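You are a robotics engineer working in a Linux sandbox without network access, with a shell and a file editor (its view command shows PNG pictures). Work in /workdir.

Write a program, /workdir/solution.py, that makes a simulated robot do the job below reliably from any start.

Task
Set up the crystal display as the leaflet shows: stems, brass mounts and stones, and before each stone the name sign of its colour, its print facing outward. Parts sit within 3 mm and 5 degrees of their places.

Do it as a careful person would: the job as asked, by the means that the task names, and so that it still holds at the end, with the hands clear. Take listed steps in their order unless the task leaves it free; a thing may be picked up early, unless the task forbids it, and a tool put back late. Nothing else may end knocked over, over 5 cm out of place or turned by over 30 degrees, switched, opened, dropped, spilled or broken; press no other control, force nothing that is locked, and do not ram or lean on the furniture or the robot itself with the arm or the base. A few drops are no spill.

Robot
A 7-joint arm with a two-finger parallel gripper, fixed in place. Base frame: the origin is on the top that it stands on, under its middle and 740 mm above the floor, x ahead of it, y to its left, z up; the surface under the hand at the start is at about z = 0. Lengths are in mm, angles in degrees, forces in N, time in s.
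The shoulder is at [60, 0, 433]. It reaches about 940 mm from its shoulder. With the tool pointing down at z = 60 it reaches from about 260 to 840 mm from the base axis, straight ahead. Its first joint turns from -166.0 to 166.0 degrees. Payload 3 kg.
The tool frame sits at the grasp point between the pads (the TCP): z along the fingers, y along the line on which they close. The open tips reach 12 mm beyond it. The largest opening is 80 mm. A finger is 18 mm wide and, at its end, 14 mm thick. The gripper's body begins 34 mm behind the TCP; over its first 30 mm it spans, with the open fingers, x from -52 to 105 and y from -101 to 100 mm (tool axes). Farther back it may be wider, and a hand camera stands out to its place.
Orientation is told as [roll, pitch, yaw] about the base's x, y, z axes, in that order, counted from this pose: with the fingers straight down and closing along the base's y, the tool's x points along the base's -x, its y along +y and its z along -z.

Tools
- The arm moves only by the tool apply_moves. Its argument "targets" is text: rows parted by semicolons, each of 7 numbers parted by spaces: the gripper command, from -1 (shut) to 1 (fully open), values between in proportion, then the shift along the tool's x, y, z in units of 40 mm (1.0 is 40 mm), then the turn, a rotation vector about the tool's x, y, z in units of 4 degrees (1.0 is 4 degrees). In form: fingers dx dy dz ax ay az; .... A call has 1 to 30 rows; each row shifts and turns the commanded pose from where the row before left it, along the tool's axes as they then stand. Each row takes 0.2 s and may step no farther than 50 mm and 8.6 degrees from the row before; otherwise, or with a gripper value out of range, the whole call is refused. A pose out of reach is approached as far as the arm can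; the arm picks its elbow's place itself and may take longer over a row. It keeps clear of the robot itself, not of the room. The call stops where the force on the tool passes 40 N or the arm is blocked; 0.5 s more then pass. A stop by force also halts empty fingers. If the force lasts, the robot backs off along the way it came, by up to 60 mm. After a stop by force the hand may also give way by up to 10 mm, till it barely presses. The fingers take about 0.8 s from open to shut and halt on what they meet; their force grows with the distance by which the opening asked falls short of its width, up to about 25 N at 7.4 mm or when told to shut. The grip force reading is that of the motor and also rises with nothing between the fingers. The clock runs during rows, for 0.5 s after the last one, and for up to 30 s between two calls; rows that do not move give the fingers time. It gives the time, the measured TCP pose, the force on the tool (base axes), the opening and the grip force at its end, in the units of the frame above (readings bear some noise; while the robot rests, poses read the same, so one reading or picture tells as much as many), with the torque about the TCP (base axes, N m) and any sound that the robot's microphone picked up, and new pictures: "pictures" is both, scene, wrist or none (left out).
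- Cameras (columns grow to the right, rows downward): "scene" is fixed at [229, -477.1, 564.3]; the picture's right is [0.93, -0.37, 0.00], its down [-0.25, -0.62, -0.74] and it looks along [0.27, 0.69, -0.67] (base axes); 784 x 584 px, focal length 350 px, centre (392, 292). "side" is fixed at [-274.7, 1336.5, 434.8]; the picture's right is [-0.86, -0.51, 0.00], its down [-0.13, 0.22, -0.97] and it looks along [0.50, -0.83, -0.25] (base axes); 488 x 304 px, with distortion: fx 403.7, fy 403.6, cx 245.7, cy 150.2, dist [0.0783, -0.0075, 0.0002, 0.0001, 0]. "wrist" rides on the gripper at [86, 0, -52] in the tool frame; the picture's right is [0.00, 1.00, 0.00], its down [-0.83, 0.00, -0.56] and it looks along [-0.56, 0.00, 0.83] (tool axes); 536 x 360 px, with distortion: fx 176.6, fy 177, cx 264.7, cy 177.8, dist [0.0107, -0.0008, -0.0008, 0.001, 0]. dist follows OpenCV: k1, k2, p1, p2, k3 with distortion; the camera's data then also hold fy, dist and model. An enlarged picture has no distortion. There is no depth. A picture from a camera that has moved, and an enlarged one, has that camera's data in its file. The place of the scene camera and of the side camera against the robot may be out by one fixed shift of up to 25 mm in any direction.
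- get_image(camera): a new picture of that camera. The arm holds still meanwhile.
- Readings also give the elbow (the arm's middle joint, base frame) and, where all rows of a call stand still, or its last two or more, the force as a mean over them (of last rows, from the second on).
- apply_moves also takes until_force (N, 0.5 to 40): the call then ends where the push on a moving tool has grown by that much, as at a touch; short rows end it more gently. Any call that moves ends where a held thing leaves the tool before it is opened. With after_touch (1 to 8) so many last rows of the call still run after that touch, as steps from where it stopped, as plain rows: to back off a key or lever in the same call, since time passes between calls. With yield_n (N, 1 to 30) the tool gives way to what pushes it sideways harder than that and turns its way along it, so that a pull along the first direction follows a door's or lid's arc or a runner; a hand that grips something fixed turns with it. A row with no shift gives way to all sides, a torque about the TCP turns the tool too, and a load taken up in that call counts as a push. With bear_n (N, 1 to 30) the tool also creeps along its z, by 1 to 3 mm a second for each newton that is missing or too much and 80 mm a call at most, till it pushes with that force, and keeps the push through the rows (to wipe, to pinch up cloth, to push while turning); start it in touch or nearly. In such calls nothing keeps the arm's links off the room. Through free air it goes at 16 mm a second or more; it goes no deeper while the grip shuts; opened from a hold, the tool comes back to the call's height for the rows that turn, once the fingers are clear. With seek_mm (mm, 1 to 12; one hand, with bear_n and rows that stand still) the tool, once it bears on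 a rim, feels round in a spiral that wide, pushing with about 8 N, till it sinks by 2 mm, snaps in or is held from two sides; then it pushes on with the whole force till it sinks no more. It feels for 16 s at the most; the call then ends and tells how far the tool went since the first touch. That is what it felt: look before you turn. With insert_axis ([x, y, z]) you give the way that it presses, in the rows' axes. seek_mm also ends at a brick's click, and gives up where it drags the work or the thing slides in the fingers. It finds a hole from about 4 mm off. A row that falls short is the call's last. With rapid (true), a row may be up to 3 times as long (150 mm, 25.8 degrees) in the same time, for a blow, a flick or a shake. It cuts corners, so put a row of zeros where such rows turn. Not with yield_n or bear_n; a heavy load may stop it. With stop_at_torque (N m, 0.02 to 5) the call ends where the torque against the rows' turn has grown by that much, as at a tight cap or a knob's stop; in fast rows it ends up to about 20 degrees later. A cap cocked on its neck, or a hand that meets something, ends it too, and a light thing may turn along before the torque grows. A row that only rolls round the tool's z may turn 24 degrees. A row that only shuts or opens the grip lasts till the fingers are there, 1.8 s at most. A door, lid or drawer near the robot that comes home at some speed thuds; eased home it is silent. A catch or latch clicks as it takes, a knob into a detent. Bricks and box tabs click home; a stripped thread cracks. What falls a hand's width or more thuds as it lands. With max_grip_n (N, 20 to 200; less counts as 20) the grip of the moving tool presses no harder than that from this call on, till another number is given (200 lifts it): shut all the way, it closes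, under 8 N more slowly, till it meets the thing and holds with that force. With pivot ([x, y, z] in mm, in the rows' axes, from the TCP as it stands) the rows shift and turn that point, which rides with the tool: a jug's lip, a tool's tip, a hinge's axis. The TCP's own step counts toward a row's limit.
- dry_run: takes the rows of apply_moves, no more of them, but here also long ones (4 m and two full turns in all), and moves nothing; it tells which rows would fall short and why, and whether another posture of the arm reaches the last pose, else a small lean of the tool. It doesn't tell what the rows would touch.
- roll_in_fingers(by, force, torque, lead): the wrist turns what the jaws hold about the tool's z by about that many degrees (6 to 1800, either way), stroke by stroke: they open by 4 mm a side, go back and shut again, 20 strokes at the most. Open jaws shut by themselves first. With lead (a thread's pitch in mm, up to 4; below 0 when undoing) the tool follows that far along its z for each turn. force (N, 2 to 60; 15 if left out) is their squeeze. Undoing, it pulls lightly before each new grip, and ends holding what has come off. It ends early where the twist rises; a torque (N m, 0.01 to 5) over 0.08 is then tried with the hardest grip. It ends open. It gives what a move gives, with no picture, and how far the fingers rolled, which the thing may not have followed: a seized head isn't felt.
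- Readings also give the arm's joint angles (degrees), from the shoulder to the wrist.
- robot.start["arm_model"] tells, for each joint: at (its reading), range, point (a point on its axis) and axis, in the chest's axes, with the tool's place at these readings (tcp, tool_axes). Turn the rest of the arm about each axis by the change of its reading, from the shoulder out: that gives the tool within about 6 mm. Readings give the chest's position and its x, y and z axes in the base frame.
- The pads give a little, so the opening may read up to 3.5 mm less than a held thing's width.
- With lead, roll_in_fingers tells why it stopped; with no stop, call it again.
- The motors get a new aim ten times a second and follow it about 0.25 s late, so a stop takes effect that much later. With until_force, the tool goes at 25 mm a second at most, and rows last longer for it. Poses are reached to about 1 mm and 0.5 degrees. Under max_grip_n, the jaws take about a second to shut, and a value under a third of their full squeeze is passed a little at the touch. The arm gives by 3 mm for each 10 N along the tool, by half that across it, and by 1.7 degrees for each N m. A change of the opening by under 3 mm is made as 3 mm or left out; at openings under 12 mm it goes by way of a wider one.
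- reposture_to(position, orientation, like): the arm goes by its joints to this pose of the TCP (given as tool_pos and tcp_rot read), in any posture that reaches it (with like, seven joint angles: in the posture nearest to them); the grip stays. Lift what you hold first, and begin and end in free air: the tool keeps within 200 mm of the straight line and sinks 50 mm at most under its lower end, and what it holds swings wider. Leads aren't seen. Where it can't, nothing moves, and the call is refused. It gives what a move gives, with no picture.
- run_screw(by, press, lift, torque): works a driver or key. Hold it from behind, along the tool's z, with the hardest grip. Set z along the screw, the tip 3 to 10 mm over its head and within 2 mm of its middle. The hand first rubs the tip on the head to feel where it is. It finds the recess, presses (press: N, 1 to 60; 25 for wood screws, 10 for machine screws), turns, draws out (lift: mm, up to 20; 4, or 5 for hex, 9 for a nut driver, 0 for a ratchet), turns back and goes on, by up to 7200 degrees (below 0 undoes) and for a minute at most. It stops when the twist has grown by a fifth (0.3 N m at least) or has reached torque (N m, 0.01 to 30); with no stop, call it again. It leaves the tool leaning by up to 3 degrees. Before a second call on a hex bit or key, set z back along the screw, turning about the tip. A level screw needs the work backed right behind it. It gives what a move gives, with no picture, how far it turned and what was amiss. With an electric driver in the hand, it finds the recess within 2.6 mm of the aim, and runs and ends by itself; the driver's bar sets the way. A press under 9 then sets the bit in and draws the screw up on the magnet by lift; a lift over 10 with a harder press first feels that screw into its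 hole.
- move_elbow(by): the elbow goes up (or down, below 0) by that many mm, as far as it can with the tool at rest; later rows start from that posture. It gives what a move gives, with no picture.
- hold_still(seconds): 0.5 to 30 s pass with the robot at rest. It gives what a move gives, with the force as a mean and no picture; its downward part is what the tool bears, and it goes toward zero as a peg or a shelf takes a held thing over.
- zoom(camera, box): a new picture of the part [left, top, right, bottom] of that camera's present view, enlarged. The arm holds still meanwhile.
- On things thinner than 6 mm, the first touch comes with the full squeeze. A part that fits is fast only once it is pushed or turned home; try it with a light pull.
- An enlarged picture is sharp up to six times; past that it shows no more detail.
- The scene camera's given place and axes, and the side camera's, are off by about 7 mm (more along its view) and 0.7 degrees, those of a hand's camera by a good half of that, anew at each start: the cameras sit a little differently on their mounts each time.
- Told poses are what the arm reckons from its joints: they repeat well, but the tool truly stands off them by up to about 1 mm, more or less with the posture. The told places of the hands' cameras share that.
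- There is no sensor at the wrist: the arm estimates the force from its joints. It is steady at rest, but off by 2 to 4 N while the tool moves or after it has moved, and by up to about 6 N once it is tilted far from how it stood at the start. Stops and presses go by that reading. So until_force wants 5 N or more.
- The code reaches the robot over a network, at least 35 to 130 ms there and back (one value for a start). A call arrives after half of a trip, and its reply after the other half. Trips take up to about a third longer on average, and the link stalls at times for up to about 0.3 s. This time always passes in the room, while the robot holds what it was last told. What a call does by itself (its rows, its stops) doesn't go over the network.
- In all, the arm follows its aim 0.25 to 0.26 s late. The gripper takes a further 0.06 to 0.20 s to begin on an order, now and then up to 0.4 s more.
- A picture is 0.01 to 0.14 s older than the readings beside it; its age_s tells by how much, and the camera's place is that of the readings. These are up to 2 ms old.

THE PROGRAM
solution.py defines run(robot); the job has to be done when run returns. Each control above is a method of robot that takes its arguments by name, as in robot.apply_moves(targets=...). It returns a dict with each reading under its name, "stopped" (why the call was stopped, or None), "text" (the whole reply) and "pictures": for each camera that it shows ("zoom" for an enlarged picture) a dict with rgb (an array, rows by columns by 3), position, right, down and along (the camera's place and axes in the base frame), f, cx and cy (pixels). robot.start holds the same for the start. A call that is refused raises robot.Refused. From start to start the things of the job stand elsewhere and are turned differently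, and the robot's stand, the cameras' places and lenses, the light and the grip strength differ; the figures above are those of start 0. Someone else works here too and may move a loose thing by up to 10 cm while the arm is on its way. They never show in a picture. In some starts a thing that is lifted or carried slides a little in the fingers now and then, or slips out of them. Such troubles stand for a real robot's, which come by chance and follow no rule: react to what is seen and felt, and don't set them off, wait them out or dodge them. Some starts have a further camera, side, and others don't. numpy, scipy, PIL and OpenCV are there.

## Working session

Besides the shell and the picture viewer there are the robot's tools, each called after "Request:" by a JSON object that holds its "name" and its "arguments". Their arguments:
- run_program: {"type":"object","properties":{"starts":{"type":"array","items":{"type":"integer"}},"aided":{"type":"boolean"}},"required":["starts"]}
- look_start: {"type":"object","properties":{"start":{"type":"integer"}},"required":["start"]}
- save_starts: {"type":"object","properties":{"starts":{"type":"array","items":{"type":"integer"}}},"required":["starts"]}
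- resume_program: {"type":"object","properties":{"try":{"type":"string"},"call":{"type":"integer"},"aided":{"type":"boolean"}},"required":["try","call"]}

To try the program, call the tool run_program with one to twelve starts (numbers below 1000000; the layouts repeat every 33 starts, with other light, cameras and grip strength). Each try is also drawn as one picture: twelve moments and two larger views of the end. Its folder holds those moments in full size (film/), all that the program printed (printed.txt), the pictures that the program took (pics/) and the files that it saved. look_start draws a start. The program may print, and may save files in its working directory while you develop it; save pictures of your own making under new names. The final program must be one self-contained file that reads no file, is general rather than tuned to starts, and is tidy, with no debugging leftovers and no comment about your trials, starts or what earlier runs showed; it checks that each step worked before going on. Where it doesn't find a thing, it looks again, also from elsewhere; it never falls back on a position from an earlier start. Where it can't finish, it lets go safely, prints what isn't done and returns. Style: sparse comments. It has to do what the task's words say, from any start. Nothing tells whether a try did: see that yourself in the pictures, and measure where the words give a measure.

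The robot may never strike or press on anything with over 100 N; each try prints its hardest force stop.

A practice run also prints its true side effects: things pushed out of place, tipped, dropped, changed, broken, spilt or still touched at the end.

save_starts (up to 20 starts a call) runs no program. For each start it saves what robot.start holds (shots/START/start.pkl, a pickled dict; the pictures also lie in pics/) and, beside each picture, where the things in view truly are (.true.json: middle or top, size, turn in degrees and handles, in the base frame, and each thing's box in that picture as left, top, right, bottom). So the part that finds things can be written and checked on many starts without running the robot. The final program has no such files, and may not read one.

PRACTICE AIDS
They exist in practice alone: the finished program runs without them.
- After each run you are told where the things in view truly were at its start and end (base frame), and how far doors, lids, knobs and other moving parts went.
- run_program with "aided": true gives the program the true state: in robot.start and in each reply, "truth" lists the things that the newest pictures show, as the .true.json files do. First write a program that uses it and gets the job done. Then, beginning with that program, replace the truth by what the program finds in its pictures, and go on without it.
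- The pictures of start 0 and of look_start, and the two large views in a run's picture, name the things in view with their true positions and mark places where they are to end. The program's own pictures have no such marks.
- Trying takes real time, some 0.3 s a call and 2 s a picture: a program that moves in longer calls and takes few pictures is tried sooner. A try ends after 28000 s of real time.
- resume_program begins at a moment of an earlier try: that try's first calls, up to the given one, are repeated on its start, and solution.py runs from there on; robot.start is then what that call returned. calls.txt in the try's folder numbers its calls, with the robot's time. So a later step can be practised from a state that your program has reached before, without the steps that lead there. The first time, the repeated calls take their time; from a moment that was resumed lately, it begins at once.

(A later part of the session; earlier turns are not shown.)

```bash
cd /workdir && wc -l src/*.py dev/*.py && ls runs | tail -30
```

```text
   156 src/10_kin.py
   120 src/20_view.py
   156 src/30_shapes.py
   127 src/40_fit.py
   108 src/45_layout.py
   165 src/47_scene.py
    37 src/48_leaflet.py
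   200 src/50_plan.py
   169 src/55_grasp.py
    78 src/60_arm.py
   229 src/70_job.py
    95 src/80_build.py
    18 dev/chk.py
     7 dev/e2.py
    31 dev/e3.py
    25 dev/e4.py
    52 dev/e5.py
     6 dev/e6.py
    17 dev/e7.py
    18 dev/e8.py
    16 dev/k0.py
    43 dev/lib.py
    52 dev/log.py
    10 dev/mkworlds.py
    52 dev/pfit.py
     9 dev/sheet.py
    18 dev/t1.py
     8 dev/t10.py
     4 dev/t11.py
    29 dev/t12.py
    11 dev/t13.py
    24 dev/t14.py
    19 dev/t15.py
    23 dev/t16.py
     5 dev/t17.py
    25 dev/t18.py
    15 dev/t2.py
    27 dev/t3.py
    33 dev/t4.py
    10 dev/t5.py
    22 dev/t6.py
     8 dev/t7.py
    22 dev/t8.py
     4 dev/t9.py
    18 dev/tri.py
    39 dev/x1.py
  2360 total
008_start0
008_start7
009_start17
010_start14
010_start7
011_start0
011_start1
011_start2
011_start3
011_start4
011_start5
011_start6
011_start8
011_start9
012_start10
012_start11
012_start12
012_start13
012_start15
012_start16
012_start17
012_start18
012_start19
013_start1
013_start19
014_start0
015_start0
015_start1
015_start19
015_start2
```

```bash
cd /workdir && cat src/10_kin.py src/20_view.py src/30_shapes.py
```

```text
import itertools
from typing import NamedTuple

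import cv2
import numpy as np
from scipy import ndimage, optimize, signal
from scipy.spatial import ConvexHull
from scipy.spatial.transform import Rotation

# ---------------------------------------------------------------- poses

X, Y, Z = np.eye(3)
DOWN = np.diag([-1.0, 1.0, -1.0])


def unit(v):
    v = np.asarray(v, float)
    return v / np.maximum(np.linalg.norm(v, axis=-1, keepdims=True), 1e-12)


def turn(axis, deg):
    return Rotation.from_rotvec(np.asarray(axis, float) * deg, degrees=True).as_matrix()


def pose(p=(0, 0, 0), R=None):
    T = np.eye(4)
    T[:3, 3] = p
    if R is not None:
        T[:3, :3] = R
    return T


def upright(x, y, z=0.0, yaw=0.0):
    return pose((x, y, z), turn(Z, yaw))


def inv(T):
    return pose(-T[:3, :3].T @ T[:3, 3], T[:3, :3].T)


def apply(T, pts):
    return np.asarray(pts, float) @ T[:3, :3].T + T[:3, 3]


def shifted(T, d):
    return pose(T[:3, 3] + d, T[:3, :3])


def twist(v):
    """Pose from a shift in mm and a rotation vector in degrees."""
    return pose(v[:3], turn(v[3:], 1.0))


def rotvec(R):
    return Rotation.from_matrix(R).as_rotvec(degrees=True)


def yaw_of(T):
    return np.degrees(np.arctan2(T[1, 0], T[0, 0]))


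def angle(a, b):
    return np.degrees(np.arccos(np.clip(unit(a) @ unit(b), -1, 1)))


def wrap(deg, period=360.0):
    return (deg + period / 2) % period - period / 2


# ---------------------------------------------------------------- arm kinematics

SHOULDER = np.array([60.0, 0.0, 433.0])
LINKS = [(0, 0, 0), (0, 0, -90), (0, 316, 90), (82.5, 0, 90), (-82.5, 384, -90), (0, 0, 90), (88, 207, 90)]
JOINT_MIN = np.array([-164.0, -70, -164, 6, -164, -33, -209])
JOINT_MAX = np.array([164.0, 99, 164, 174, 164, 179, 119])
JOINT_SIGN = np.array([1, 1, 1, -1, 1, -1, 1])
JOINT_ZERO = np.array([0, 0, 0, 0, 0, 180, 0])
FLIP = np.diag([-1.0, -1.0, 1.0])
QUARTER = {0: np.eye(3), 90: turn(X, 90).round(), -90: turn(X, -90).round()}


def about_z(rad):
    R = np.zeros(np.shape(rad) + (3, 3))
    R[..., 0, 0] = R[..., 1, 1] = np.cos(rad)
    R[..., 1, 0] = np.sin(rad)
    R[..., 0, 1] = -R[..., 1, 0]
    R[..., 2, 2] = 1
    return R


def link_frames(q):
    """Origins (n, 7, 3) and axes (n, 7, 3, 3) of the links; the last is the tool."""
    t = np.radians(np.atleast_2d(q) * JOINT_SIGN + JOINT_ZERO)
    p, R = np.tile(SHOULDER, (len(t), 1)), np.tile(np.eye(3), (len(t), 1, 1))
    origins, axes = [], []
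    for k, (a, d, alpha) in enumerate(LINKS):
        p = p + a * R[:, :, 0]
        R = R @ QUARTER[alpha] @ about_z(t[:, k])
        p = p + d * R[:, :, 2]
        origins.append(p)
        axes.append(R)
    axes[-1] = axes[-1] @ FLIP
    return np.stack(origins, 1), np.stack(axes, 1)


def tool_pose(q):
    p, R = link_frames(q)
    return pose(p[0, 6], R[0, 6])


def joint_room(q):
    return np.minimum(q - JOINT_MIN, JOINT_MAX - q)


def postures(T, step=3.0):
    """All joint sets that reach a tool pose, sampled over the last joint."""
    q7 = np.radians(np.tile(np.arange(JOINT_MIN[6], JOINT_MAX[6], step), 2))
    branch = np.repeat([1, -1], len(q7) // 2)
    R6 = T[:3, :3] @ FLIP @ about_z(-q7) @ QUARTER[-90]
    V = T[:3, 3] - 207 * T[:3, 2] - 88 * R6[:, :, 0] - SHOULDER
    upper, fore = np.hypot(82.5, 316), np.hypot(82.5, 384)
    bend = ((V ** 2).sum(1) - upper ** 2 - fore ** 2) / (2 * upper * fore)
    q4 = -np.arccos(np.clip(bend, -1, 1)) - np.arctan2(82.5, 316) - np.arctan2(82.5, 384)
    vx = 82.5 * np.cos(q4) + 316 * np.sin(q4) - 82.5
    vy = -82.5 * np.sin(q4) + 316 * np.cos(q4) + 384
    V6 = np.einsum('nij,ni->nj', R6, V)
    ratio = vy / np.maximum(np.hypot(V6[:, 0], V6[:, 1]), 1e-9)
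    q6 = np.arctan2(V6[:, 0], V6[:, 1]) + branch * np.arccos(np.clip(ratio, -1, 1))
    R5 = R6 @ about_z(-q6) @ QUARTER[-90]
    V5 = np.einsum('nij,ni->nj', R5, V)
    q5 = np.arctan2(-V5[:, 1] * np.sign(vx), V5[:, 0] * np.sign(vx))
    R3 = R5 @ about_z(-q5) @ QUARTER[90] @ about_z(-q4) @ QUARTER[-90]
    found = []
    for s in (1, -1):
        q1 = np.arctan2(s * R3[:, 1, 2], s * R3[:, 0, 2])
        q2 = s * np.arccos(np.clip(R3[:, 2, 2], -1, 1))
        q3 = np.arctan2(s * R3[:, 2, 1], -s * R3[:, 2, 0])
        q = (np.degrees(np.stack([q1, q2, q3, q4, q5, q6, q7], 1)) - JOINT_ZERO) * JOINT_SIGN
        q[:, :6] = wrap(q[:, :6])
        found.append(q[(abs(bend) < 1) & (abs(ratio) < 1) & (joint_room(q).min(1) > 0)])
    return np.concatenate(found)


def track(q, T, rounds=5):
    """Carries joint sets to a nearby tool pose by the least joint motion; also gives the miss in mm."""
    q = np.atleast_2d(q).astype(float)
    for k in range(rounds + 1):
        p, R = link_frames(q)
        spin = Rotation.from_matrix(T[:3, :3] @ R[:, 6].transpose(0, 2, 1)).as_rotvec()
        error = np.concatenate([T[:3, 3] - p[:, 6], 300 * spin], 1)
        if k == rounds or abs(error).max() < 0.02:
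            return q, np.linalg.norm(error, axis=1)
        axis = R[:, :, :, 2] * JOINT_SIGN[:, None]
        J = np.concatenate([np.cross(axis, p[:, 6:] - p), 300 * axis], 2)
        pull = np.linalg.solve(J.transpose(0, 2, 1) @ J + 9 * np.eye(6), error[..., None])
        q = np.clip(q + np.clip(np.degrees(J @ pull)[..., 0], -20, 20), JOINT_MIN, JOINT_MAX)


# ---------------------------------------------------------------- pictures

CAMERA = pose((86, 0, -52), np.stack([Y, unit([-0.8262, 0, -0.5634]), unit([-0.5634, 0, 0.8262])], 1))


class Block(NamedTuple):
    """A box, or a cylinder about its z, by its pose and half sizes."""
    T: np.ndarray
    half: np.ndarray
    round: bool = False

    def moved(self, T):
        return self._replace(T=T @ self.T)

    def grown(self, by):
        return self._replace(half=self.half + by)

    def distance(self, pts):
        c = abs((pts - self.T[:3, 3]) @ self.T[:3, :3])
        if self.round:
            out = np.stack([np.hypot(c[..., 0], c[..., 1]), c[..., 2]], -1) - self.half[1:]
        else:
            out = c - self.half
        return np.sqrt((np.maximum(out, 0) ** 2).sum(-1)) + np.minimum(out.max(-1), 0)

    def hides(self, eye, pts):
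        o = (eye - self.T[:3, 3]) @ self.T[:3, :3]
        d = (pts - eye) @ self.T[:3, :3]
        d = np.where(abs(d) < 1e-9, 1e-9, d)
        a, b = (-self.half - o) / d, (self.half - o) / d
        near, far = np.minimum(a, b).max(-1), np.maximum(a, b).min(-1)
        if self.round:
            dd = (d[..., :2] ** 2).sum(-1)
            mid = -(d[..., :2] @ o[:2]) / dd
            span = np.sqrt(np.maximum(mid ** 2 - (o[:2] @ o[:2] - self.half[0] ** 2) / dd, 0))
            near, far = np.maximum(near, mid - span), np.minimum(far, mid + span)
        return (near < far) & (near < 1) & (far > 0)


def box(low, high):
    low, high = np.array(low, float), np.array(high, float)
    return Block(pose((low + high) / 2), (high - low) / 2)


def under(z):
    return box((-3000, -3000, -100), (3000, 3000, z))


def drum(radius, low, high, x=0.0, y=0.0):
    return Block(pose((x, y, (low + high) / 2)), np.array([radius, radius, (high - low) / 2]), True)


def hand_blocks(opening):
    blocks = [box((-23, -104, -100), (23, 104, -32))]
    for s in (-1, 1):
        blocks.append(Block(pose((0, s * (opening / 2 + 7.5), 2.5)), np.array([10.0, 8, 10])))
        blocks.append(Block(pose((0, s * (opening / 2 + 16), -21)), np.array([11.5, 12, 14])))
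    return blocks


class View:
    """A picture of the wrist camera, with the pose it was taken from."""

    def __init__(self, picture, tool, opening):
        self.rgb = np.ascontiguousarray(picture['rgb'])
        axes = np.stack([picture['right'], picture['down'], picture['along']], 1)
        self.told = pose(picture['position'], Rotation.from_matrix(axes).as_matrix())
        self.focal = np.array([picture['f'], picture.get('fy', picture['f'])], float)
        self.centre = np.array([picture['cx'], picture['cy']], float) - 0.5
        self.dist = np.array(picture.get('dist', np.zeros(5)), float)
        self.size = np.array(self.rgb.shape[1::-1])
        self.tool, self.opening = tool, opening
        self.smooth = cv2.GaussianBlur(self.rgb.astype(np.float32), (0, 0), 0.7)
        self.mount(np.eye(4))

    def mount(self, error):
        self.T = self.told @ error
        self.eye = self.T[:3, 3]
        return self

    def project(self, pts):
        c = (pts - self.eye) @ self.T[:3, :3]
        n = c[..., :2] / np.maximum(c[..., 2:], 1e-3)
        if self.dist.any():
            k1, k2, p1, p2, _ = self.dist
            x, y = np.clip(n[..., 0], -3, 3), np.clip(n[..., 1], -3, 3)
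            r2 = x * x + y * y
            k = 1 + k1 * r2 + k2 * r2 * r2
            n = np.stack([x * k + 2 * p1 * x * y + p2 * (r2 + 2 * x * x),
                          y * k + p1 * (r2 + 2 * y * y) + 2 * p2 * x * y], -1)
        return np.clip(n * self.focal + self.centre, -2e4, 2e4)

    def rays(self, uv):
        K = np.array([[self.focal[0], 0, self.centre[0]], [0, self.focal[1], self.centre[1]], [0, 0, 1]])
        n = cv2.undistortPoints(np.asarray(uv, float).reshape(-1, 1, 2), K, self.dist).reshape(-1, 2)
        return unit(np.c_[n, np.ones(len(n))]) @ self.T[:3, :3].T

    def on_level(self, uv, z):
        d = self.rays(uv)
        return self.eye + d * (z - self.eye[2]) / np.minimum(d[:, 2:], -1e-3)

    def inside(self, uv, border=1):
        return ((uv >= border) & (uv <= self.size - 1 - border)).all(-1)

    def sees(self, pts, blocks=()):
        seen = self.inside(self.project(pts), 2)
        for block in [b.moved(self.tool) for b in hand_blocks(self.opening)] + list(blocks):
            seen &= ~block.hides(self.eye, pts)
        return seen

    def sample(self, uv, image=None):
        image = self.smooth if image is None else image
        flat = uv.reshape(-1, uv.shape[-2], 2).astype(np.float32)
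        out = cv2.remap(image, flat, None, cv2.INTER_LINEAR, borderMode=cv2.BORDER_REPLICATE)
        return out.reshape(uv.shape[:-1] + image.shape[2:])

    def colours(self, pts):
        return self.sample(self.project(pts))


# ---------------------------------------------------------------- shapes

def ring(radius, z, sides=48, x=0.0, y=0.0, phase=0.0):
    a = np.radians(phase + np.arange(sides) * 360 / sides)
    return np.stack([x + radius * np.cos(a), y + radius * np.sin(a), np.full(sides, float(z))], 1)


def lathe(profile, sides=48, phase=0.0):
    return np.concatenate([ring(r, z, sides if r else 1, phase=phase) for r, z in profile])


def frame(x0, x1, y0, y1, z):
    return np.array([[x0, y0, z], [x1, y0, z], [x1, y1, z], [x0, y1, z]], float)


def corners(block):
    x, y, z = block.half
    return apply(block.T, np.concatenate([frame(-x, x, -y, y, -z), frame(-x, x, -y, y, z)]))


class Shape:
    """Convex bodies and loops drawn on upward faces, with the blocks that enclose them."""

    def __init__(self, bodies, blocks, loops=(), crease=0.5):
        self.bodies, self.blocks, self.planes = bodies, blocks, []
        edges = []
        for points in bodies:
            hull = ConvexHull(points)
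            face, side = np.nonzero(hull.neighbors > np.arange(len(hull.simplices))[:, None])
            n1, n2 = hull.equations[face, :3], hull.equations[hull.neighbors[face, side], :3]
            a, b = (points[hull.simplices[face, (side + k) % 3]] for k in (1, 2))
            fold = (n1 * n2).sum(1)
            edges.append(np.c_[a, b, n1, n2, crease * (fold < 0.93)][fold < 0.99999])
            self.planes.append(np.unique(hull.equations.round(5), axis=0))
        for loop in loops:
            edges.append(np.c_[loop, np.roll(loop, 1, 0), np.tile([0, 0, 1, 0, 0, 1, 1], (len(loop), 1))])
        self.edges = np.concatenate(edges)
        self.points = np.concatenate(bodies)
        self.height = self.points[:, 2].max()
        self.middle = (self.points.min(0) + self.points.max(0)) / 2
        self.radius = np.linalg.norm(self.points - self.middle, axis=1).max()

    def hides(self, eye, pts):
        hidden = np.zeros(len(pts), bool)
        for planes in self.planes:
            slope = (pts - eye) @ planes[:, :3].T
            cut = -(planes[:, :3] @ eye + planes[:, 3] + 0.15) / np.where(abs(slope) < 1e-9, 1e-9, slope)
            near, far = np.where(slope < 0, cut, 0).max(1), np.where(slope < 0, 1, cut).min(1)
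            hidden |= near < np.minimum(far, 1)
        return hidden

    def outline(self, eye, spacing):
        """Points, directions and weights of the edges seen from eye (all in the shape's frame)."""
        e = self.edges
        front = [((eye - e[:, :3]) * e[:, k:k + 3]).sum(1) > 0 for k in (6, 9)]
        worth = np.where(front[0] != front[1], 1.0, (front[0] & front[1]) * e[:, 12])
        e, worth = e[worth > 0], worth[worth > 0]
        count = np.ceil(np.linalg.norm(e[:, 3:6] - e[:, :3], axis=1) / spacing).astype(int)
        part = (np.arange(count.sum()) - np.repeat(count.cumsum() - count, count) + 0.5) / np.repeat(count, count)
        e, worth, count = (np.repeat(v, count, 0) for v in (e, worth, count))
        run = e[:, 3:6] - e[:, :3]
        pts = e[:, :3] + part[:, None] * run
        way = unit(np.where(e[:, 12:] > 0, run, np.cross(e[:, 6:9] + e[:, 9:12], eye - pts)))
        weight = worth * np.linalg.norm(np.cross(way, unit(eye - pts)), axis=1) * abs((run * way).sum(1)) / count
        keep = weight > 0.02
        if len(self.planes) > 1:
            keep &= ~self.hides(eye, pts)
        return pts[keep], way[keep], weight[keep]


def slab(depth, length, height, loops=()):
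    block = box((-depth / 2, -length / 2, 0), (depth / 2, length / 2, height))
    return Shape([corners(block)], [block], loops)


def stem_shape(length):
    return Shape([lathe([(4.2, 0), (5, 0.8), (5, length - 0.8), (4.2, length)], 32)], [drum(5, 0, length)], crease=0.3)


def prism(sides, shoulder, height):
    return Shape([lathe([(15.25, 0), (14.4, shoulder), (0, height)], sides)], [drum(15.25, 0, height)])


def egg(radius, middle, half, taper):
    a = np.radians(np.arange(-48, 90, 9.2))
    profile = np.c_[radius * np.cos(a) * (1 - taper * np.sin(a)), middle + half * np.sin(a)]
    bodies = [lathe(list(profile) + [(0, middle + half)], 40), lathe([(15.2, 0), (15.2, 6.2)], 40)]
    return Shape(bodies, [drum(radius + 0.3, 6, middle + half), drum(15.2, 0, 6)], crease=0)


# The base's frame: x from its front to its back, y to the left, origin under the middle.
BASE_TOP = 30.0
HOLE_X, SLOT_X = 18.0, -34.0
PLACES = 62.0 * np.arange(2, -3, -1)
BASE = slab(110, 320, BASE_TOP,
            [ring(r, BASE_TOP, 24, HOLE_X, y) for y in PLACES for r in (5.2, 8.5)]
            + [frame(SLOT_X - 2.3, SLOT_X + 2.3, y - 25.3, y + 25.3, BASE_TOP) for y in PLACES])
STEM_RACK = slab(60, 250, 35)
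SIGN_RACK = slab(210, 74, 18)
STEM_SEATS = [pose((0, 50 * k, 10)) for k in range(-2, 3)]
SIGN_SEATS = [pose((40 * k, 0, 10)) for k in range(-2, 3)]

MAT_HALF = np.array([378.0, 578.5])
MAT = slab(*2 * MAT_HALF, 0.2)

SHEET_WIDTH, SHEET_HEIGHT, SHEET_LEAN = 424.0, 304.0, 29.5
SHEET = pose(R=turn(Y, SHEET_LEAN - 90))
LEAFLET = Shape([apply(SHEET, corners(box((0, -SHEET_WIDTH / 2, -1), (SHEET_HEIGHT, SHEET_WIDTH / 2, 0))))],
                [box((0, -SHEET_WIDTH / 2, -120), (SHEET_HEIGHT, SHEET_WIDTH / 2, 0)).moved(SHEET)])

PLATE = box((-200, -135, 70), (150, 215, 100))
STAND = [PLATE, drum(110, 0, 70), drum(35, 100, 1500, -172, 170), drum(75, 100, 245, 60),
         box((-100, -98, 100), (60, 98, 240))]


class Grip(NamedTuple):
    """Where the fingers close: their turn about the part's axis, their height on it and the width there."""
    yaw: float
    height: float
    width: float
    cost: float = 0.0


class Kind(NamedTuple):
    """A sort of part: its shape, the turns that leave it the same, its grips and how deep it sits in its seat."""
    name: str
    shape: Shape
    turns: np.ndarray
    grips: list
    depth: float


def every(step):
    return np.arange(0, 360, step, dtype=float)


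ANY = every(15)
SIGN = Kind('sign', slab(3.6, 50, 32), every(360),
            [Grip(yaw + flip, height, width, cost) for flip in (0, 180)
             for yaw, height, width, cost in ((90, 26, 3.6, 0), (90, 33, 3.6, 1.5), (0, 27, 50, 3))], 7.6)
STEM_LENGTHS = (60, 60, 90, 90, 120)
STEMS = {n: Kind('stem', stem_shape(n), ANY, [Grip(0, n - h, 10, c) for h, c in ((22, 0), (14, 0.3), (5, 1.5))], 18.3)
         for n in set(STEM_LENGTHS)}
MOUNT = Kind('mount', Shape([lathe([(19.5, 19.5), (19.5, 25.3)]), lathe([(12, 0), (12, 19.5)])],
                            [drum(19.5, 19.5, 25.3), drum(12, 0, 19.5)], [ring(15.8, 25.3)]),
             ANY, [Grip(0, 22, 39)], 11.0)
STONES = {
    'purple': Kind('stone', prism(6, 47, 65), every(60), [Grip(0, 37, 25.4)], 5.5),
    'pink': Kind('stone', egg(21.5, 21.2, 21.5, 0), ANY, [Grip(0, 23, 43)], 5.5),
    'green': Kind('stone', egg(19.65, 29.1, 28, 0.16), ANY, [Grip(0, 28, 39.8)], 5.5),
    'blue': Kind('stone', prism(4, 57, 69), every(90), [Grip(45, 41, 20.7)], 5.5),
    'yellow': Kind('stone', prism(6, 31, 51), every(60), [Grip(0, 23, 25.4)], 5.5),
}
HUES = {'purple': 280, 'pink': 352, 'green': 140, 'blue': 226, 'yellow': 42}
```

```bash
cd /workdir && cat src/40_fit.py src/45_layout.py src/47_scene.py src/48_leaflet.py
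```

```text
# ---------------------------------------------------------------- fitting shapes to edges

FREE = np.eye(6)


class Edges:
    """The visible edges of a shape in one view."""

    def __init__(self, shape, T, view, blocks=()):
        eye = apply(inv(T), view.eye)
        spacing = max(shape.radius / 40, 4 * np.linalg.norm(eye - shape.middle) / view.focal[0])
        own, way, weight = shape.outline(eye, spacing)
        pts = apply(T, own)
        keep = view.sees(pts, blocks) & (pts[:, 2] > -5)
        self.view, self.own, self.weight, pts = view, own[keep], weight[keep], pts[keep]
        self.whole = weight.sum()
        self.uv = view.project(pts)
        self.along = unit(view.project(apply(T, self.own + 0.05 * way[keep])) - self.uv)
        self.normal = self.along[:, ::-1] * [1, -1]
        slope = np.stack([((view.project(pts + 0.05 * T[:3, k]) - self.uv) * self.normal).sum(1) / 0.05
                          for k in range(3)], 1)
        self.jacobian = np.c_[slope, np.radians(np.cross(self.own, slope))]

    def contrast(self, step, count):
        """Edge strength across each edge point, at steps from -count to count."""
        across = np.arange(-count - 1, count + 2)[:, None] * step * self.normal[:, None] + self.uv[:, None]
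        colour = sum(self.view.sample(across + t * self.along[:, None]) for t in (-1.5, 0, 1.5)) / 3
        level = ndimage.uniform_filter1d(np.linalg.norm(colour, axis=-1), 11, mode='nearest')
        return np.linalg.norm(colour[:, 2:] - colour[:, :-2], axis=-1) / (level[:, 1:-1] + 40)

    def offsets(self, reach):
        """Offset in pixels to the best edge within reach, and its strength from 0 to 1."""
        count = int(np.ceil(reach)) + 1
        g = self.contrast(1.0, count)
        mid = g[:, 1:-1]
        peaks = np.where((mid >= g[:, :-2]) & (mid > g[:, 2:]), strength(mid), 0)
        k = (peaks * np.exp(-0.5 * (np.arange(1 - count, count) / reach) ** 2)).argmax(1)
        i = np.arange(len(g))
        a, b, c = g[i, k], g[i, k + 1], g[i, k + 2]
        return k + 1 - count + np.clip(0.5 * (a - c) / np.minimum(a - 2 * b + c, -1e-6), -0.5, 0.5), peaks[i, k]


def strength(contrast):
    return contrast ** 2 / (contrast ** 2 + 0.07 ** 2)


class Fit(NamedTuple):
    T: np.ndarray
    score: float
    seen: float


def edges_in(shape, T, views, blocks):
    return [e for e in (Edges(shape, T, v, blocks) for v in views) if len(e.uv) > 3]


def search(edges, ways, spread, rng):
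    """The step within the spread that lays the most edge points on edges."""
    tables, slopes = [], []
    for e in edges:
        J = e.jacobian @ ways.T
        step = max(1.0, np.linalg.norm(J * spread, axis=1).max() * 1.3 / 24)
        table = ndimage.gaussian_filter1d(strength(e.contrast(step, 24)), 0.7)
        tables.append((table - 0.5 * table.mean(1, keepdims=True)) * e.weight[:, None])
        slopes.append(J / step)
    every = max(1, sum(map(len, tables)) // 350)
    table, J = np.concatenate(tables)[::every], np.concatenate(slopes)[::every]
    table = table / np.concatenate([e.weight for e in edges])[::every].sum()
    steps = np.r_[np.zeros((1, len(spread))), rng.uniform(-1, 1, (400 * len(spread), len(spread)))]
    for k in range(5):
        at = np.clip(np.rint(steps * spread @ J.T).astype(int) + 24, 0, 48)
        score = table[np.arange(len(table)), at].sum(1) - 0.02 * (steps ** 2).mean(1)
        best = steps[np.argsort(-score)[:max(3, 24 >> k)]]
        near = np.repeat(best, 360 // len(best), 0)
        steps = np.r_[best, np.clip(near + rng.normal(0, 0.2 * 0.55 ** k, near.shape), -1.1, 1.1)]
    return best[0] * spread


def fit(shape, T, views, ways, spread, blocks=(), trust=None):
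    """Moves a shape along the given twists, by up to about the spread, onto the edges in the views."""
    ways, spread = np.array(ways, float), np.array(spread, float)
    stiff = 1 / np.array(spread if trust is None else trust, float) ** 2
    rng, total = np.random.default_rng(0), np.zeros(len(spread))
    for scale in (1, 0.3, 0.1):
        edges = edges_in(shape, T, views, blocks)
        if not edges or max(abs(e.jacobian @ ways.T * spread * scale).max() for e in edges) < 2.5:
            break
        step = search(edges, ways, spread * scale, rng)
        T, total = T @ twist(step @ ways), total + step
    for reach in (3.0, 2.0, 1.5, 1.5):
        edges = edges_in(shape, T, views, blocks)
        if not edges:
            return Fit(T, 0.0, 0.0)
        J = np.concatenate([e.jacobian for e in edges]) @ ways.T
        weight = np.concatenate([e.weight for e in edges])
        off, sure = np.concatenate([e.offsets(reach) for e in edges], 1)
        step = np.zeros(len(spread))
        for _ in range(3):
            w = weight / weight.mean() * sure / (1 + ((off - J @ step) / (0.4 * reach)) ** 2) / 4
            step = np.linalg.solve(J.T * w @ J + np.diag(stiff), J.T * w @ off - stiff * total)
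        T, total = T @ twist(step @ ways), total + step
    score = weight @ (sure * np.exp(-0.5 * ((off - J @ step) / 1.2) ** 2)) / weight.sum()
    return Fit(T, score, weight.sum() / np.mean([e.whole for e in edges]))


def calibrate(views, poses, error, blocks):
    """The camera's error on its mount and the base's pose, from views in which the base was fitted."""
    terms = []
    for view, T in zip(views, poses):
        e = Edges(BASE, T, view, blocks)
        off, sure = e.offsets(1.5)
        terms.append((e, e.uv + off[:, None] * e.normal, np.sqrt(sure * e.weight / e.weight.mean())))
    start = upright(*poses[0][:2, 3], 0, yaw_of(poses[0]))

    def residuals(v):
        out = [v[:3] / 6, v[3:6] / 0.8, v[9:] / 0.4]
        for (e, uv, w), slack in zip(terms, v[9:].reshape(-1, 3)):
            pts = apply(start @ upright(*v[6:8], 0, v[8]), e.own) + slack
            miss = ((e.view.mount(twist(v[:6])).project(pts) - uv) * e.normal).sum(1)
            out.append(0.4 * w * np.arctan(miss))
        return np.concatenate(out)

    v = np.r_[error[:3, 3], rotvec(error[:3, :3]), np.zeros(3), np.ravel([T[:3, 3] - start[:3, 3] for T in poses])]
    v = optimize.least_squares(residuals, v, method='lm', max_nfev=3000).x
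    return twist(v[:6]), start @ upright(*v[6:8], 0, v[8])


# ---------------------------------------------------------------- the layout of the table

LEVEL = FREE[[0, 1, 5]]


def level_grid(T, x_range, y_range, z, cell):
    x, y = np.meshgrid(np.arange(*x_range, cell), np.arange(*y_range, cell), indexing='ij')
    return apply(T, np.stack([x, y, np.full(x.shape, float(z))], -1))


def mat_grid(table, z, cell, border=0.0):
    return level_grid(table, *[(border - h, h - border) for h in MAT_HALF], z, cell)


def mosaic(views, pts, blocks):
    """Colours of a grid of points, mostly from the steepest view, and which of them were seen."""
    total, weight = np.zeros(pts.shape), np.zeros(pts.shape[:2])
    for view in views:
        w = view.sees(pts, blocks) * unit(view.eye - pts)[..., 2] ** 20
        total += w[..., None] * view.colours(pts)
        weight += w
    return total / np.maximum(weight, 1e-30)[..., None], weight > 0


def mat_colour(rgb):
    """The colour of the dark, grey mat among some pixels."""
    rgb = rgb.reshape(-1, 3)
    dark = rgb[rgb.max(1) <= np.percentile(rgb.max(1), 45)]
    spread = np.ptp(dark, axis=1) / (dark.max(1) + 10)
    return np.median(dark[spread <= np.percentile(spread, 60)], 0)


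def stands_out(rgb, mat):
    """0 on the mat, 1 where a pixel is brighter or more coloured than it."""
    level = np.log((rgb + 8) / (mat + 8))
    return np.clip(np.maximum((level.max(-1) - 0.6) / 0.35, (np.ptp(level, axis=-1) - 0.18) / 0.2), 0, 1)


def matches(image, pts, allowed, pattern, size, yaws, count):
    """Level poses at which a pattern, a function of x and y, best matches a grid's values."""
    step = pts[1, 0] - pts[0, 0]
    cell = np.linalg.norm(step)
    x, y = np.meshgrid(*[np.arange(-int(size / cell), int(size / cell) + 1) * cell] * 2, indexing='ij')
    scores = []
    for c, s in zip(np.cos(np.radians(yaws)), np.sin(np.radians(yaws))):
        kernel = np.float32(pattern(c * x + s * y, c * y - s * x))
        scores.append(cv2.filter2D(np.float32(image), -1, kernel, borderType=cv2.BORDER_CONSTANT))
    top, which = np.where(allowed, np.max(scores, 0), -9), np.argmax(scores, 0)
    found = []
    for _ in range(count):
        i = np.unravel_index(top.argmax(), top.shape)
        found.append(upright(*pts[i][:2], 0, np.degrees(np.arctan2(step[1], step[0])) + yaws[which[i]]))
        top[np.linalg.norm(pts - pts[i], axis=-1) < 30] = -9
    return found


def rectangle(half, depth):
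    def pattern(x, y):
        out = np.maximum(abs(x) - half[0], abs(y) - half[1])
        inner, border = (out < -2) & (out > -depth), (out > 4) & (out < 18)
        return inner / inner.sum() - border / border.sum()
    return pattern


def find_table(views):
    """The fit of the mat (x toward the wall) and its colour."""
    pts = level_grid(np.eye(4), (-450, 1200), (-1100, 1100), 0, 7.0)
    rgb, seen = mosaic(views, pts, [b.grown(12) for b in STAND])
    near = np.linalg.norm(pts[..., :2] - SHOULDER[:2], axis=-1)
    mat = mat_colour(rgb[seen & (near < 480)])
    image = seen * (0.5 - stands_out(rgb, mat))
    T, = matches(image, pts, near < 650, rectangle(MAT_HALF, 90), 720, np.arange(-90, 90, 1.5), 1)
    if T[:3, 0] @ T[:3, 3] < 0:
        T = T @ upright(0, 0, 0, 180)
    return fit(MAT, T, views, LEVEL, (9, 9, 1), STAND), mat


def find_leaflet(views, table, mat):
    """The leaflet's fit, from the bright stretch of its lower edge."""
    def pattern(deep, aside):
        aside = abs(aside) - SHEET_WIDTH / 2
        inner = (deep > 2) & (deep < 150) & (aside < -0.3 * deep)
        border = (deep < -2) & (deep > -30) & (aside < 0)
        ends = (abs(deep) < 20) & (aside > 8) & (aside < 40)
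        return inner / inner.sum() - 0.6 * border / border.sum() - 0.3 * ends / ends.sum()

    pts = mat_grid(table, 0, 4.0)
    rgb, seen = mosaic(views, pts, STAND)
    level = np.log((rgb + 8) / (mat + 8))
    paper = seen * np.clip((level.min(-1) - 0.4) / 0.3, 0, 1) * np.clip((0.55 - np.ptp(level, axis=-1)) / 0.2, 0, 1)
    return max((fit(LEAFLET, T, views, LEVEL, (15, 25, 4), STAND)
                for T in matches(paper, pts, seen, pattern, 280, np.arange(-21, 22, 3), 2)), key=lambda f: f.score)


def find_block(shape, views, table, mat, blocks):
    """The fit of a wooden block that stands on the mat, clear of other blocks."""
    half = shape.blocks[0].half
    pts = mat_grid(table, 2 * half[2], 4.0, 20)
    rgb, seen = mosaic(views, pts, [b.grown(3) for b in blocks])
    image = seen * (stands_out(rgb, mat) - 0.3)
    allowed = np.min([b.distance(pts * [1, 1, 0] + 10 * Z) for b in blocks], 0) > half[:2].min() - 5
    allowed = ndimage.binary_erosion(allowed, iterations=2)
    guesses = matches(image, pts, allowed, rectangle(half, 22), np.hypot(*half[:2]) + 24, np.arange(-90, 90, 3), 4)
    fits = [fit(shape, T @ upright(0, 0, 0, t), views, LEVEL, (16, 16, 4), blocks)
            for T in guesses for t in (0, 180)[:1 + (shape is BASE)]]
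    return max(fits, key=lambda f: f.score * min(1, f.seen))


# ---------------------------------------------------------------- what stands where

class Thing:
    """A shape at a pose, which is counted from its holder if it sits in one."""

    def __init__(self, shape, T, kind=None, colour=None, holder=None):
        self.shape, self.kind, self.colour = shape, kind, colour
        self.holder, self.local = holder, T

    @property
    def T(self):
        return self.holder.T @ self.local if self.holder else self.local

    @T.setter
    def T(self, T):
        self.local = inv(self.holder.T) @ T if self.holder else T

    @property
    def blocks(self):
        return [b.moved(self.T) for b in self.shape.blocks]

    @property
    def points(self):
        return apply(self.T, self.shape.points)

    @property
    def middle(self):
        return apply(self.T, self.shape.middle)

    def __str__(self):
        size = '%d mm ' % self.shape.height if self.kind.name == 'stem' else ''
        return size + (self.colour + ' ' if self.colour else '') + self.kind.name


def hue_and_chroma(rgb, grey):
    level = np.float32((rgb + 6) / (grey + 6))
    hue = cv2.cvtColor(level.reshape(-1, 1, 3), cv2.COLOR_RGB2HSV)[:, 0, 0].reshape(level.shape[:-1])
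    return hue, np.ptp(np.log(level), axis=-1)


def hue_misses(hue):
    return abs(wrap(np.asarray(hue)[..., None] - np.array(list(HUES.values()))))


def silhouette(shape, T, view, corner=(0, 0), size=None):
    mask = np.zeros((view.size if size is None else size)[::-1], np.uint8)
    for body in shape.bodies:
        uv = np.int32(8 * (view.project(apply(T, body)) - corner))
        cv2.fillConvexPoly(mask, cv2.convexHull(uv), 1, shift=3)
    return mask > 0


def rests(kind):
    """The poses in which a part can lie still on a flat top."""
    azimuth = kind.grips[0].yaw + 90
    tilts, centre = np.arange(0, 181, 1.0), kind.shape.points.mean(0)
    leans = [turn(Y, t) @ turn(Z, -azimuth) for t in tilts]
    height = np.array([-((kind.shape.points - centre) @ R[2]).min() for R in leans])
    stable = np.nonzero(height == ndimage.minimum_filter1d(height, 61, mode='mirror'))[0]
    return [pose((0, 0, -(kind.shape.points @ leans[i][2]).min()), leans[i]) for i in stable]


def ways_in(axes, T, picks):
    """Twists of a thing at T that shift it along, or turn it about, the axes of another frame."""
    rel = inv(axes) @ T
    R, p = rel[:3, :3], rel[:3, 3]
    ways = np.block([[R, np.zeros((3, 3))], [np.radians(np.cross(np.eye(3), p)) @ R, R]])
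    return ways[picks]


def level_ways(shape, T):
    return ways_in(pose(apply(T, shape.middle)), T, [0, 1, 5])


class Blob(NamedTuple):
    view: View
    mask: np.ndarray
    filled: np.ndarray
    free: np.ndarray
    colour: str
    uv: np.ndarray
    grain: float

    def overlap(self, shape, T):
        reach = int(95 / self.grain)
        low = np.maximum(self.uv.astype(int) - reach, 0)
        high = np.minimum(self.uv.astype(int) + reach, self.view.size)
        cut = np.s_[low[1]:high[1], low[0]:high[0]]
        drawn = silhouette(shape, T, self.view, low, high - low) & self.free[cut]
        hits = (drawn & self.mask[cut]).sum() * 0.4 + (drawn & self.filled[cut]).sum() * 0.6
        return hits / max((drawn | self.mask[cut]).sum(), 1)


class Scene:
    """The table with its fixed things and the parts found so far."""

    def __init__(self, views):
        table, self.mat = find_table(views)
        self.table, fits = table.T, [table, find_leaflet(views, table.T, self.mat)]
        self.things, self.parts = [Thing(LEAFLET, fits[-1].T)], []
        for shape in (BASE, STEM_RACK, SIGN_RACK):
            fits.append(find_block(shape, views, self.table, self.mat, self.blocks()))
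            self.things.append(Thing(shape, fits[-1].T))
        self.leaflet, self.base, self.stem_rack, self.sign_rack = self.things
        self.scores = [f.score for f in fits]
        self.room = [under(0), box((MAT_HALF[0] + 12, -2000, 0), (2000, 2000, 2000)).moved(self.table)]
        self.low = under(135)

    def blocks(self, *without):
        return STAND + [b for t in self.things + self.parts if t not in without for b in t.blocks]

    def on_mat(self, pts, border=0.0):
        return (abs(apply(inv(self.table), pts)[..., :2]) < MAT_HALF - border).all(-1)

    def blobs(self, view):
        """Patches on the mat that no known thing accounts for."""
        u, v = np.meshgrid(*[np.arange(0, n, 2) + 0.5 for n in view.size])
        ground = view.on_level(np.c_[u.ravel(), v.ravel()], 0)
        free = self.on_mat(ground, 3)
        free[free] = view.sees(ground[free], [b.grown(3.5) for b in self.blocks()])
        free = free.reshape(u.shape).repeat(2, 0).repeat(2, 1)[:view.size[1], :view.size[0]]
        if free.sum() < 400:
            return []
        grey = mat_colour(view.smooth[free])
        hue, chroma = hue_and_chroma(view.smooth, grey)
        bright = ((view.smooth + 6) / (grey + 6)).min(-1) > 2.3
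        names = list(HUES)
        which = np.where(chroma > 0.2, hue_misses(hue).argmin(-1), names.index('yellow'))
        filled = ndimage.binary_fill_holes(free & ((chroma > 0.33) | bright))
        found = []
        for k, colour in enumerate(names):
            mask = ndimage.binary_opening(filled & (which == k), np.ones((2, 2)))
            count, labels, stats, middles = cv2.connectedComponentsWithStats(np.uint8(ndimage.binary_fill_holes(mask)))
            for i in range(1, count):
                grain = np.linalg.norm(view.on_level(middles[i], 20) - view.eye) / view.focal[0]
                if stats[i, cv2.CC_STAT_AREA] > max(12, 260 / grain ** 2):
                    found.append(Blob(view, labels == i, filled, free, colour, middles[i], grain))
        return sorted(found, key=lambda b: -b.mask.sum() * b.grain ** 2)

    def explain(self, blob, views, wanted, lying):
        """The wanted part, as a thing, that fits a blob best, with the score of that fit."""
        guesses = []
        for kind, colour in wanted:
            brass = kind.name != 'stone'
            if blob.colour == colour or (blob.colour == 'yellow' and brass):
                for rest in rests(kind) if lying else [np.eye(4)]:
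                    stands = abs(rest[2, 2]) > 0.99
                    period = 360 / len(kind.turns) if stands else 360
                    tries = []
                    for yaw in np.arange(0, period, 15):
                        T = upright(0, 0, 0, yaw) @ rest
                        middle = apply(T, kind.shape.middle)
                        T = shifted(T, blob.view.on_level(blob.uv, middle[2])[0] - middle)
                        tries.append((blob.overlap(kind.shape, T), Thing(kind.shape, T, kind, colour)))
                    guesses.append(max(tries, key=lambda t: t[0]))
        best = 0.0, None
        for _, thing in sorted(guesses, key=lambda g: -g[0])[:3]:
            near = sorted(views, key=lambda v: np.linalg.norm(v.eye - thing.middle) / v.focal[0])
            near = [v for v in near if v.sees(thing.middle[None], self.blocks())[0]][:3] or [blob.view]
            found = fit(thing.shape, thing.T, near, level_ways(thing.shape, thing.T), (12, 12, 12), self.blocks())
            thing.T = found.T
            best = max(best, (found.score * blob.overlap(thing.shape, found.T), thing), key=lambda b: b[0])
        return best


# ---------------------------------------------------------------- reading the leaflet

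def read_design(view, T):
    """Colour and stem length for each place, from the leaflet's view from above and its finished display."""
    pts = level_grid(T @ SHEET, (4, SHEET_HEIGHT / 2 - 12), (6 - SHEET_WIDTH / 2, SHEET_WIDTH / 2 - 6), 0, 0.5)
    pts = pts[::-1, ::-1]
    rgb = view.colours(pts)
    paper = cv2.blur(cv2.dilate(cv2.blur(rgb, (9, 9)), np.ones((121, 61))), (61, 61))
    hue, chroma = hue_and_chroma(rgb, paper)
    ink = view.sees(pts) & ((chroma > 0.25) | (rgb.sum(-1) < 0.6 * paper.sum(-1)))
    ink = ndimage.binary_opening(ndimage.binary_fill_holes(ndimage.binary_opening(ink, np.ones((4, 4)))))
    count, labels, stats, _ = cv2.connectedComponentsWithStats(np.uint8(ink))
    large = 1 + np.argsort(-stats[1:, cv2.CC_STAT_AREA])[:2]
    if count < 3:
        return None
    figure, plan = sorted(large, key=lambda i: stats[i, 4] / stats[i, 2:4].prod())
    left, top, width, height, _ = stats[plan]
    if abs(width / height - 320 / 110) > 0.4:
        return None
    row = int(top + height * (0.5 - HOLE_X / 110))
    spots = [np.s_[row - 5:row + 6, u - 5:u + 6] for u in np.int32(left + width * (0.5 - PLACES / 320))]
    misses = np.array([np.median(hue_misses(hue[s].ravel()), 0) for s in spots])
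    places, picks = optimize.linear_sum_assignment(misses)
    colours = [list(HUES)[k] for k in picks]

    mask = (labels == figure)[:, stats[figure, 0]:stats[figure, 0] + stats[figure, 2]]
    upper, lower = len(mask) - mask.argmax(0), mask[::-1].argmax(0)
    peaks = signal.find_peaks(upper, prominence=15, distance=25)[0]
    if len(peaks) != len(PLACES) or misses[places, picks].max() > 35:
        return None
    front = np.arange(len(lower) // 10, len(lower) * 8 // 10)
    rise = upper[peaks] - np.polyval(np.polyfit(front, lower[front], 1), peaks)
    stones = np.array([STONES[c].shape.height for c in colours])
    match, lengths = max((np.corrcoef(rise, stones + n)[0, 1], n) for n in itertools.permutations(STEM_LENGTHS))
    return list(zip(colours, lengths)) if match > 0.97 else None
```

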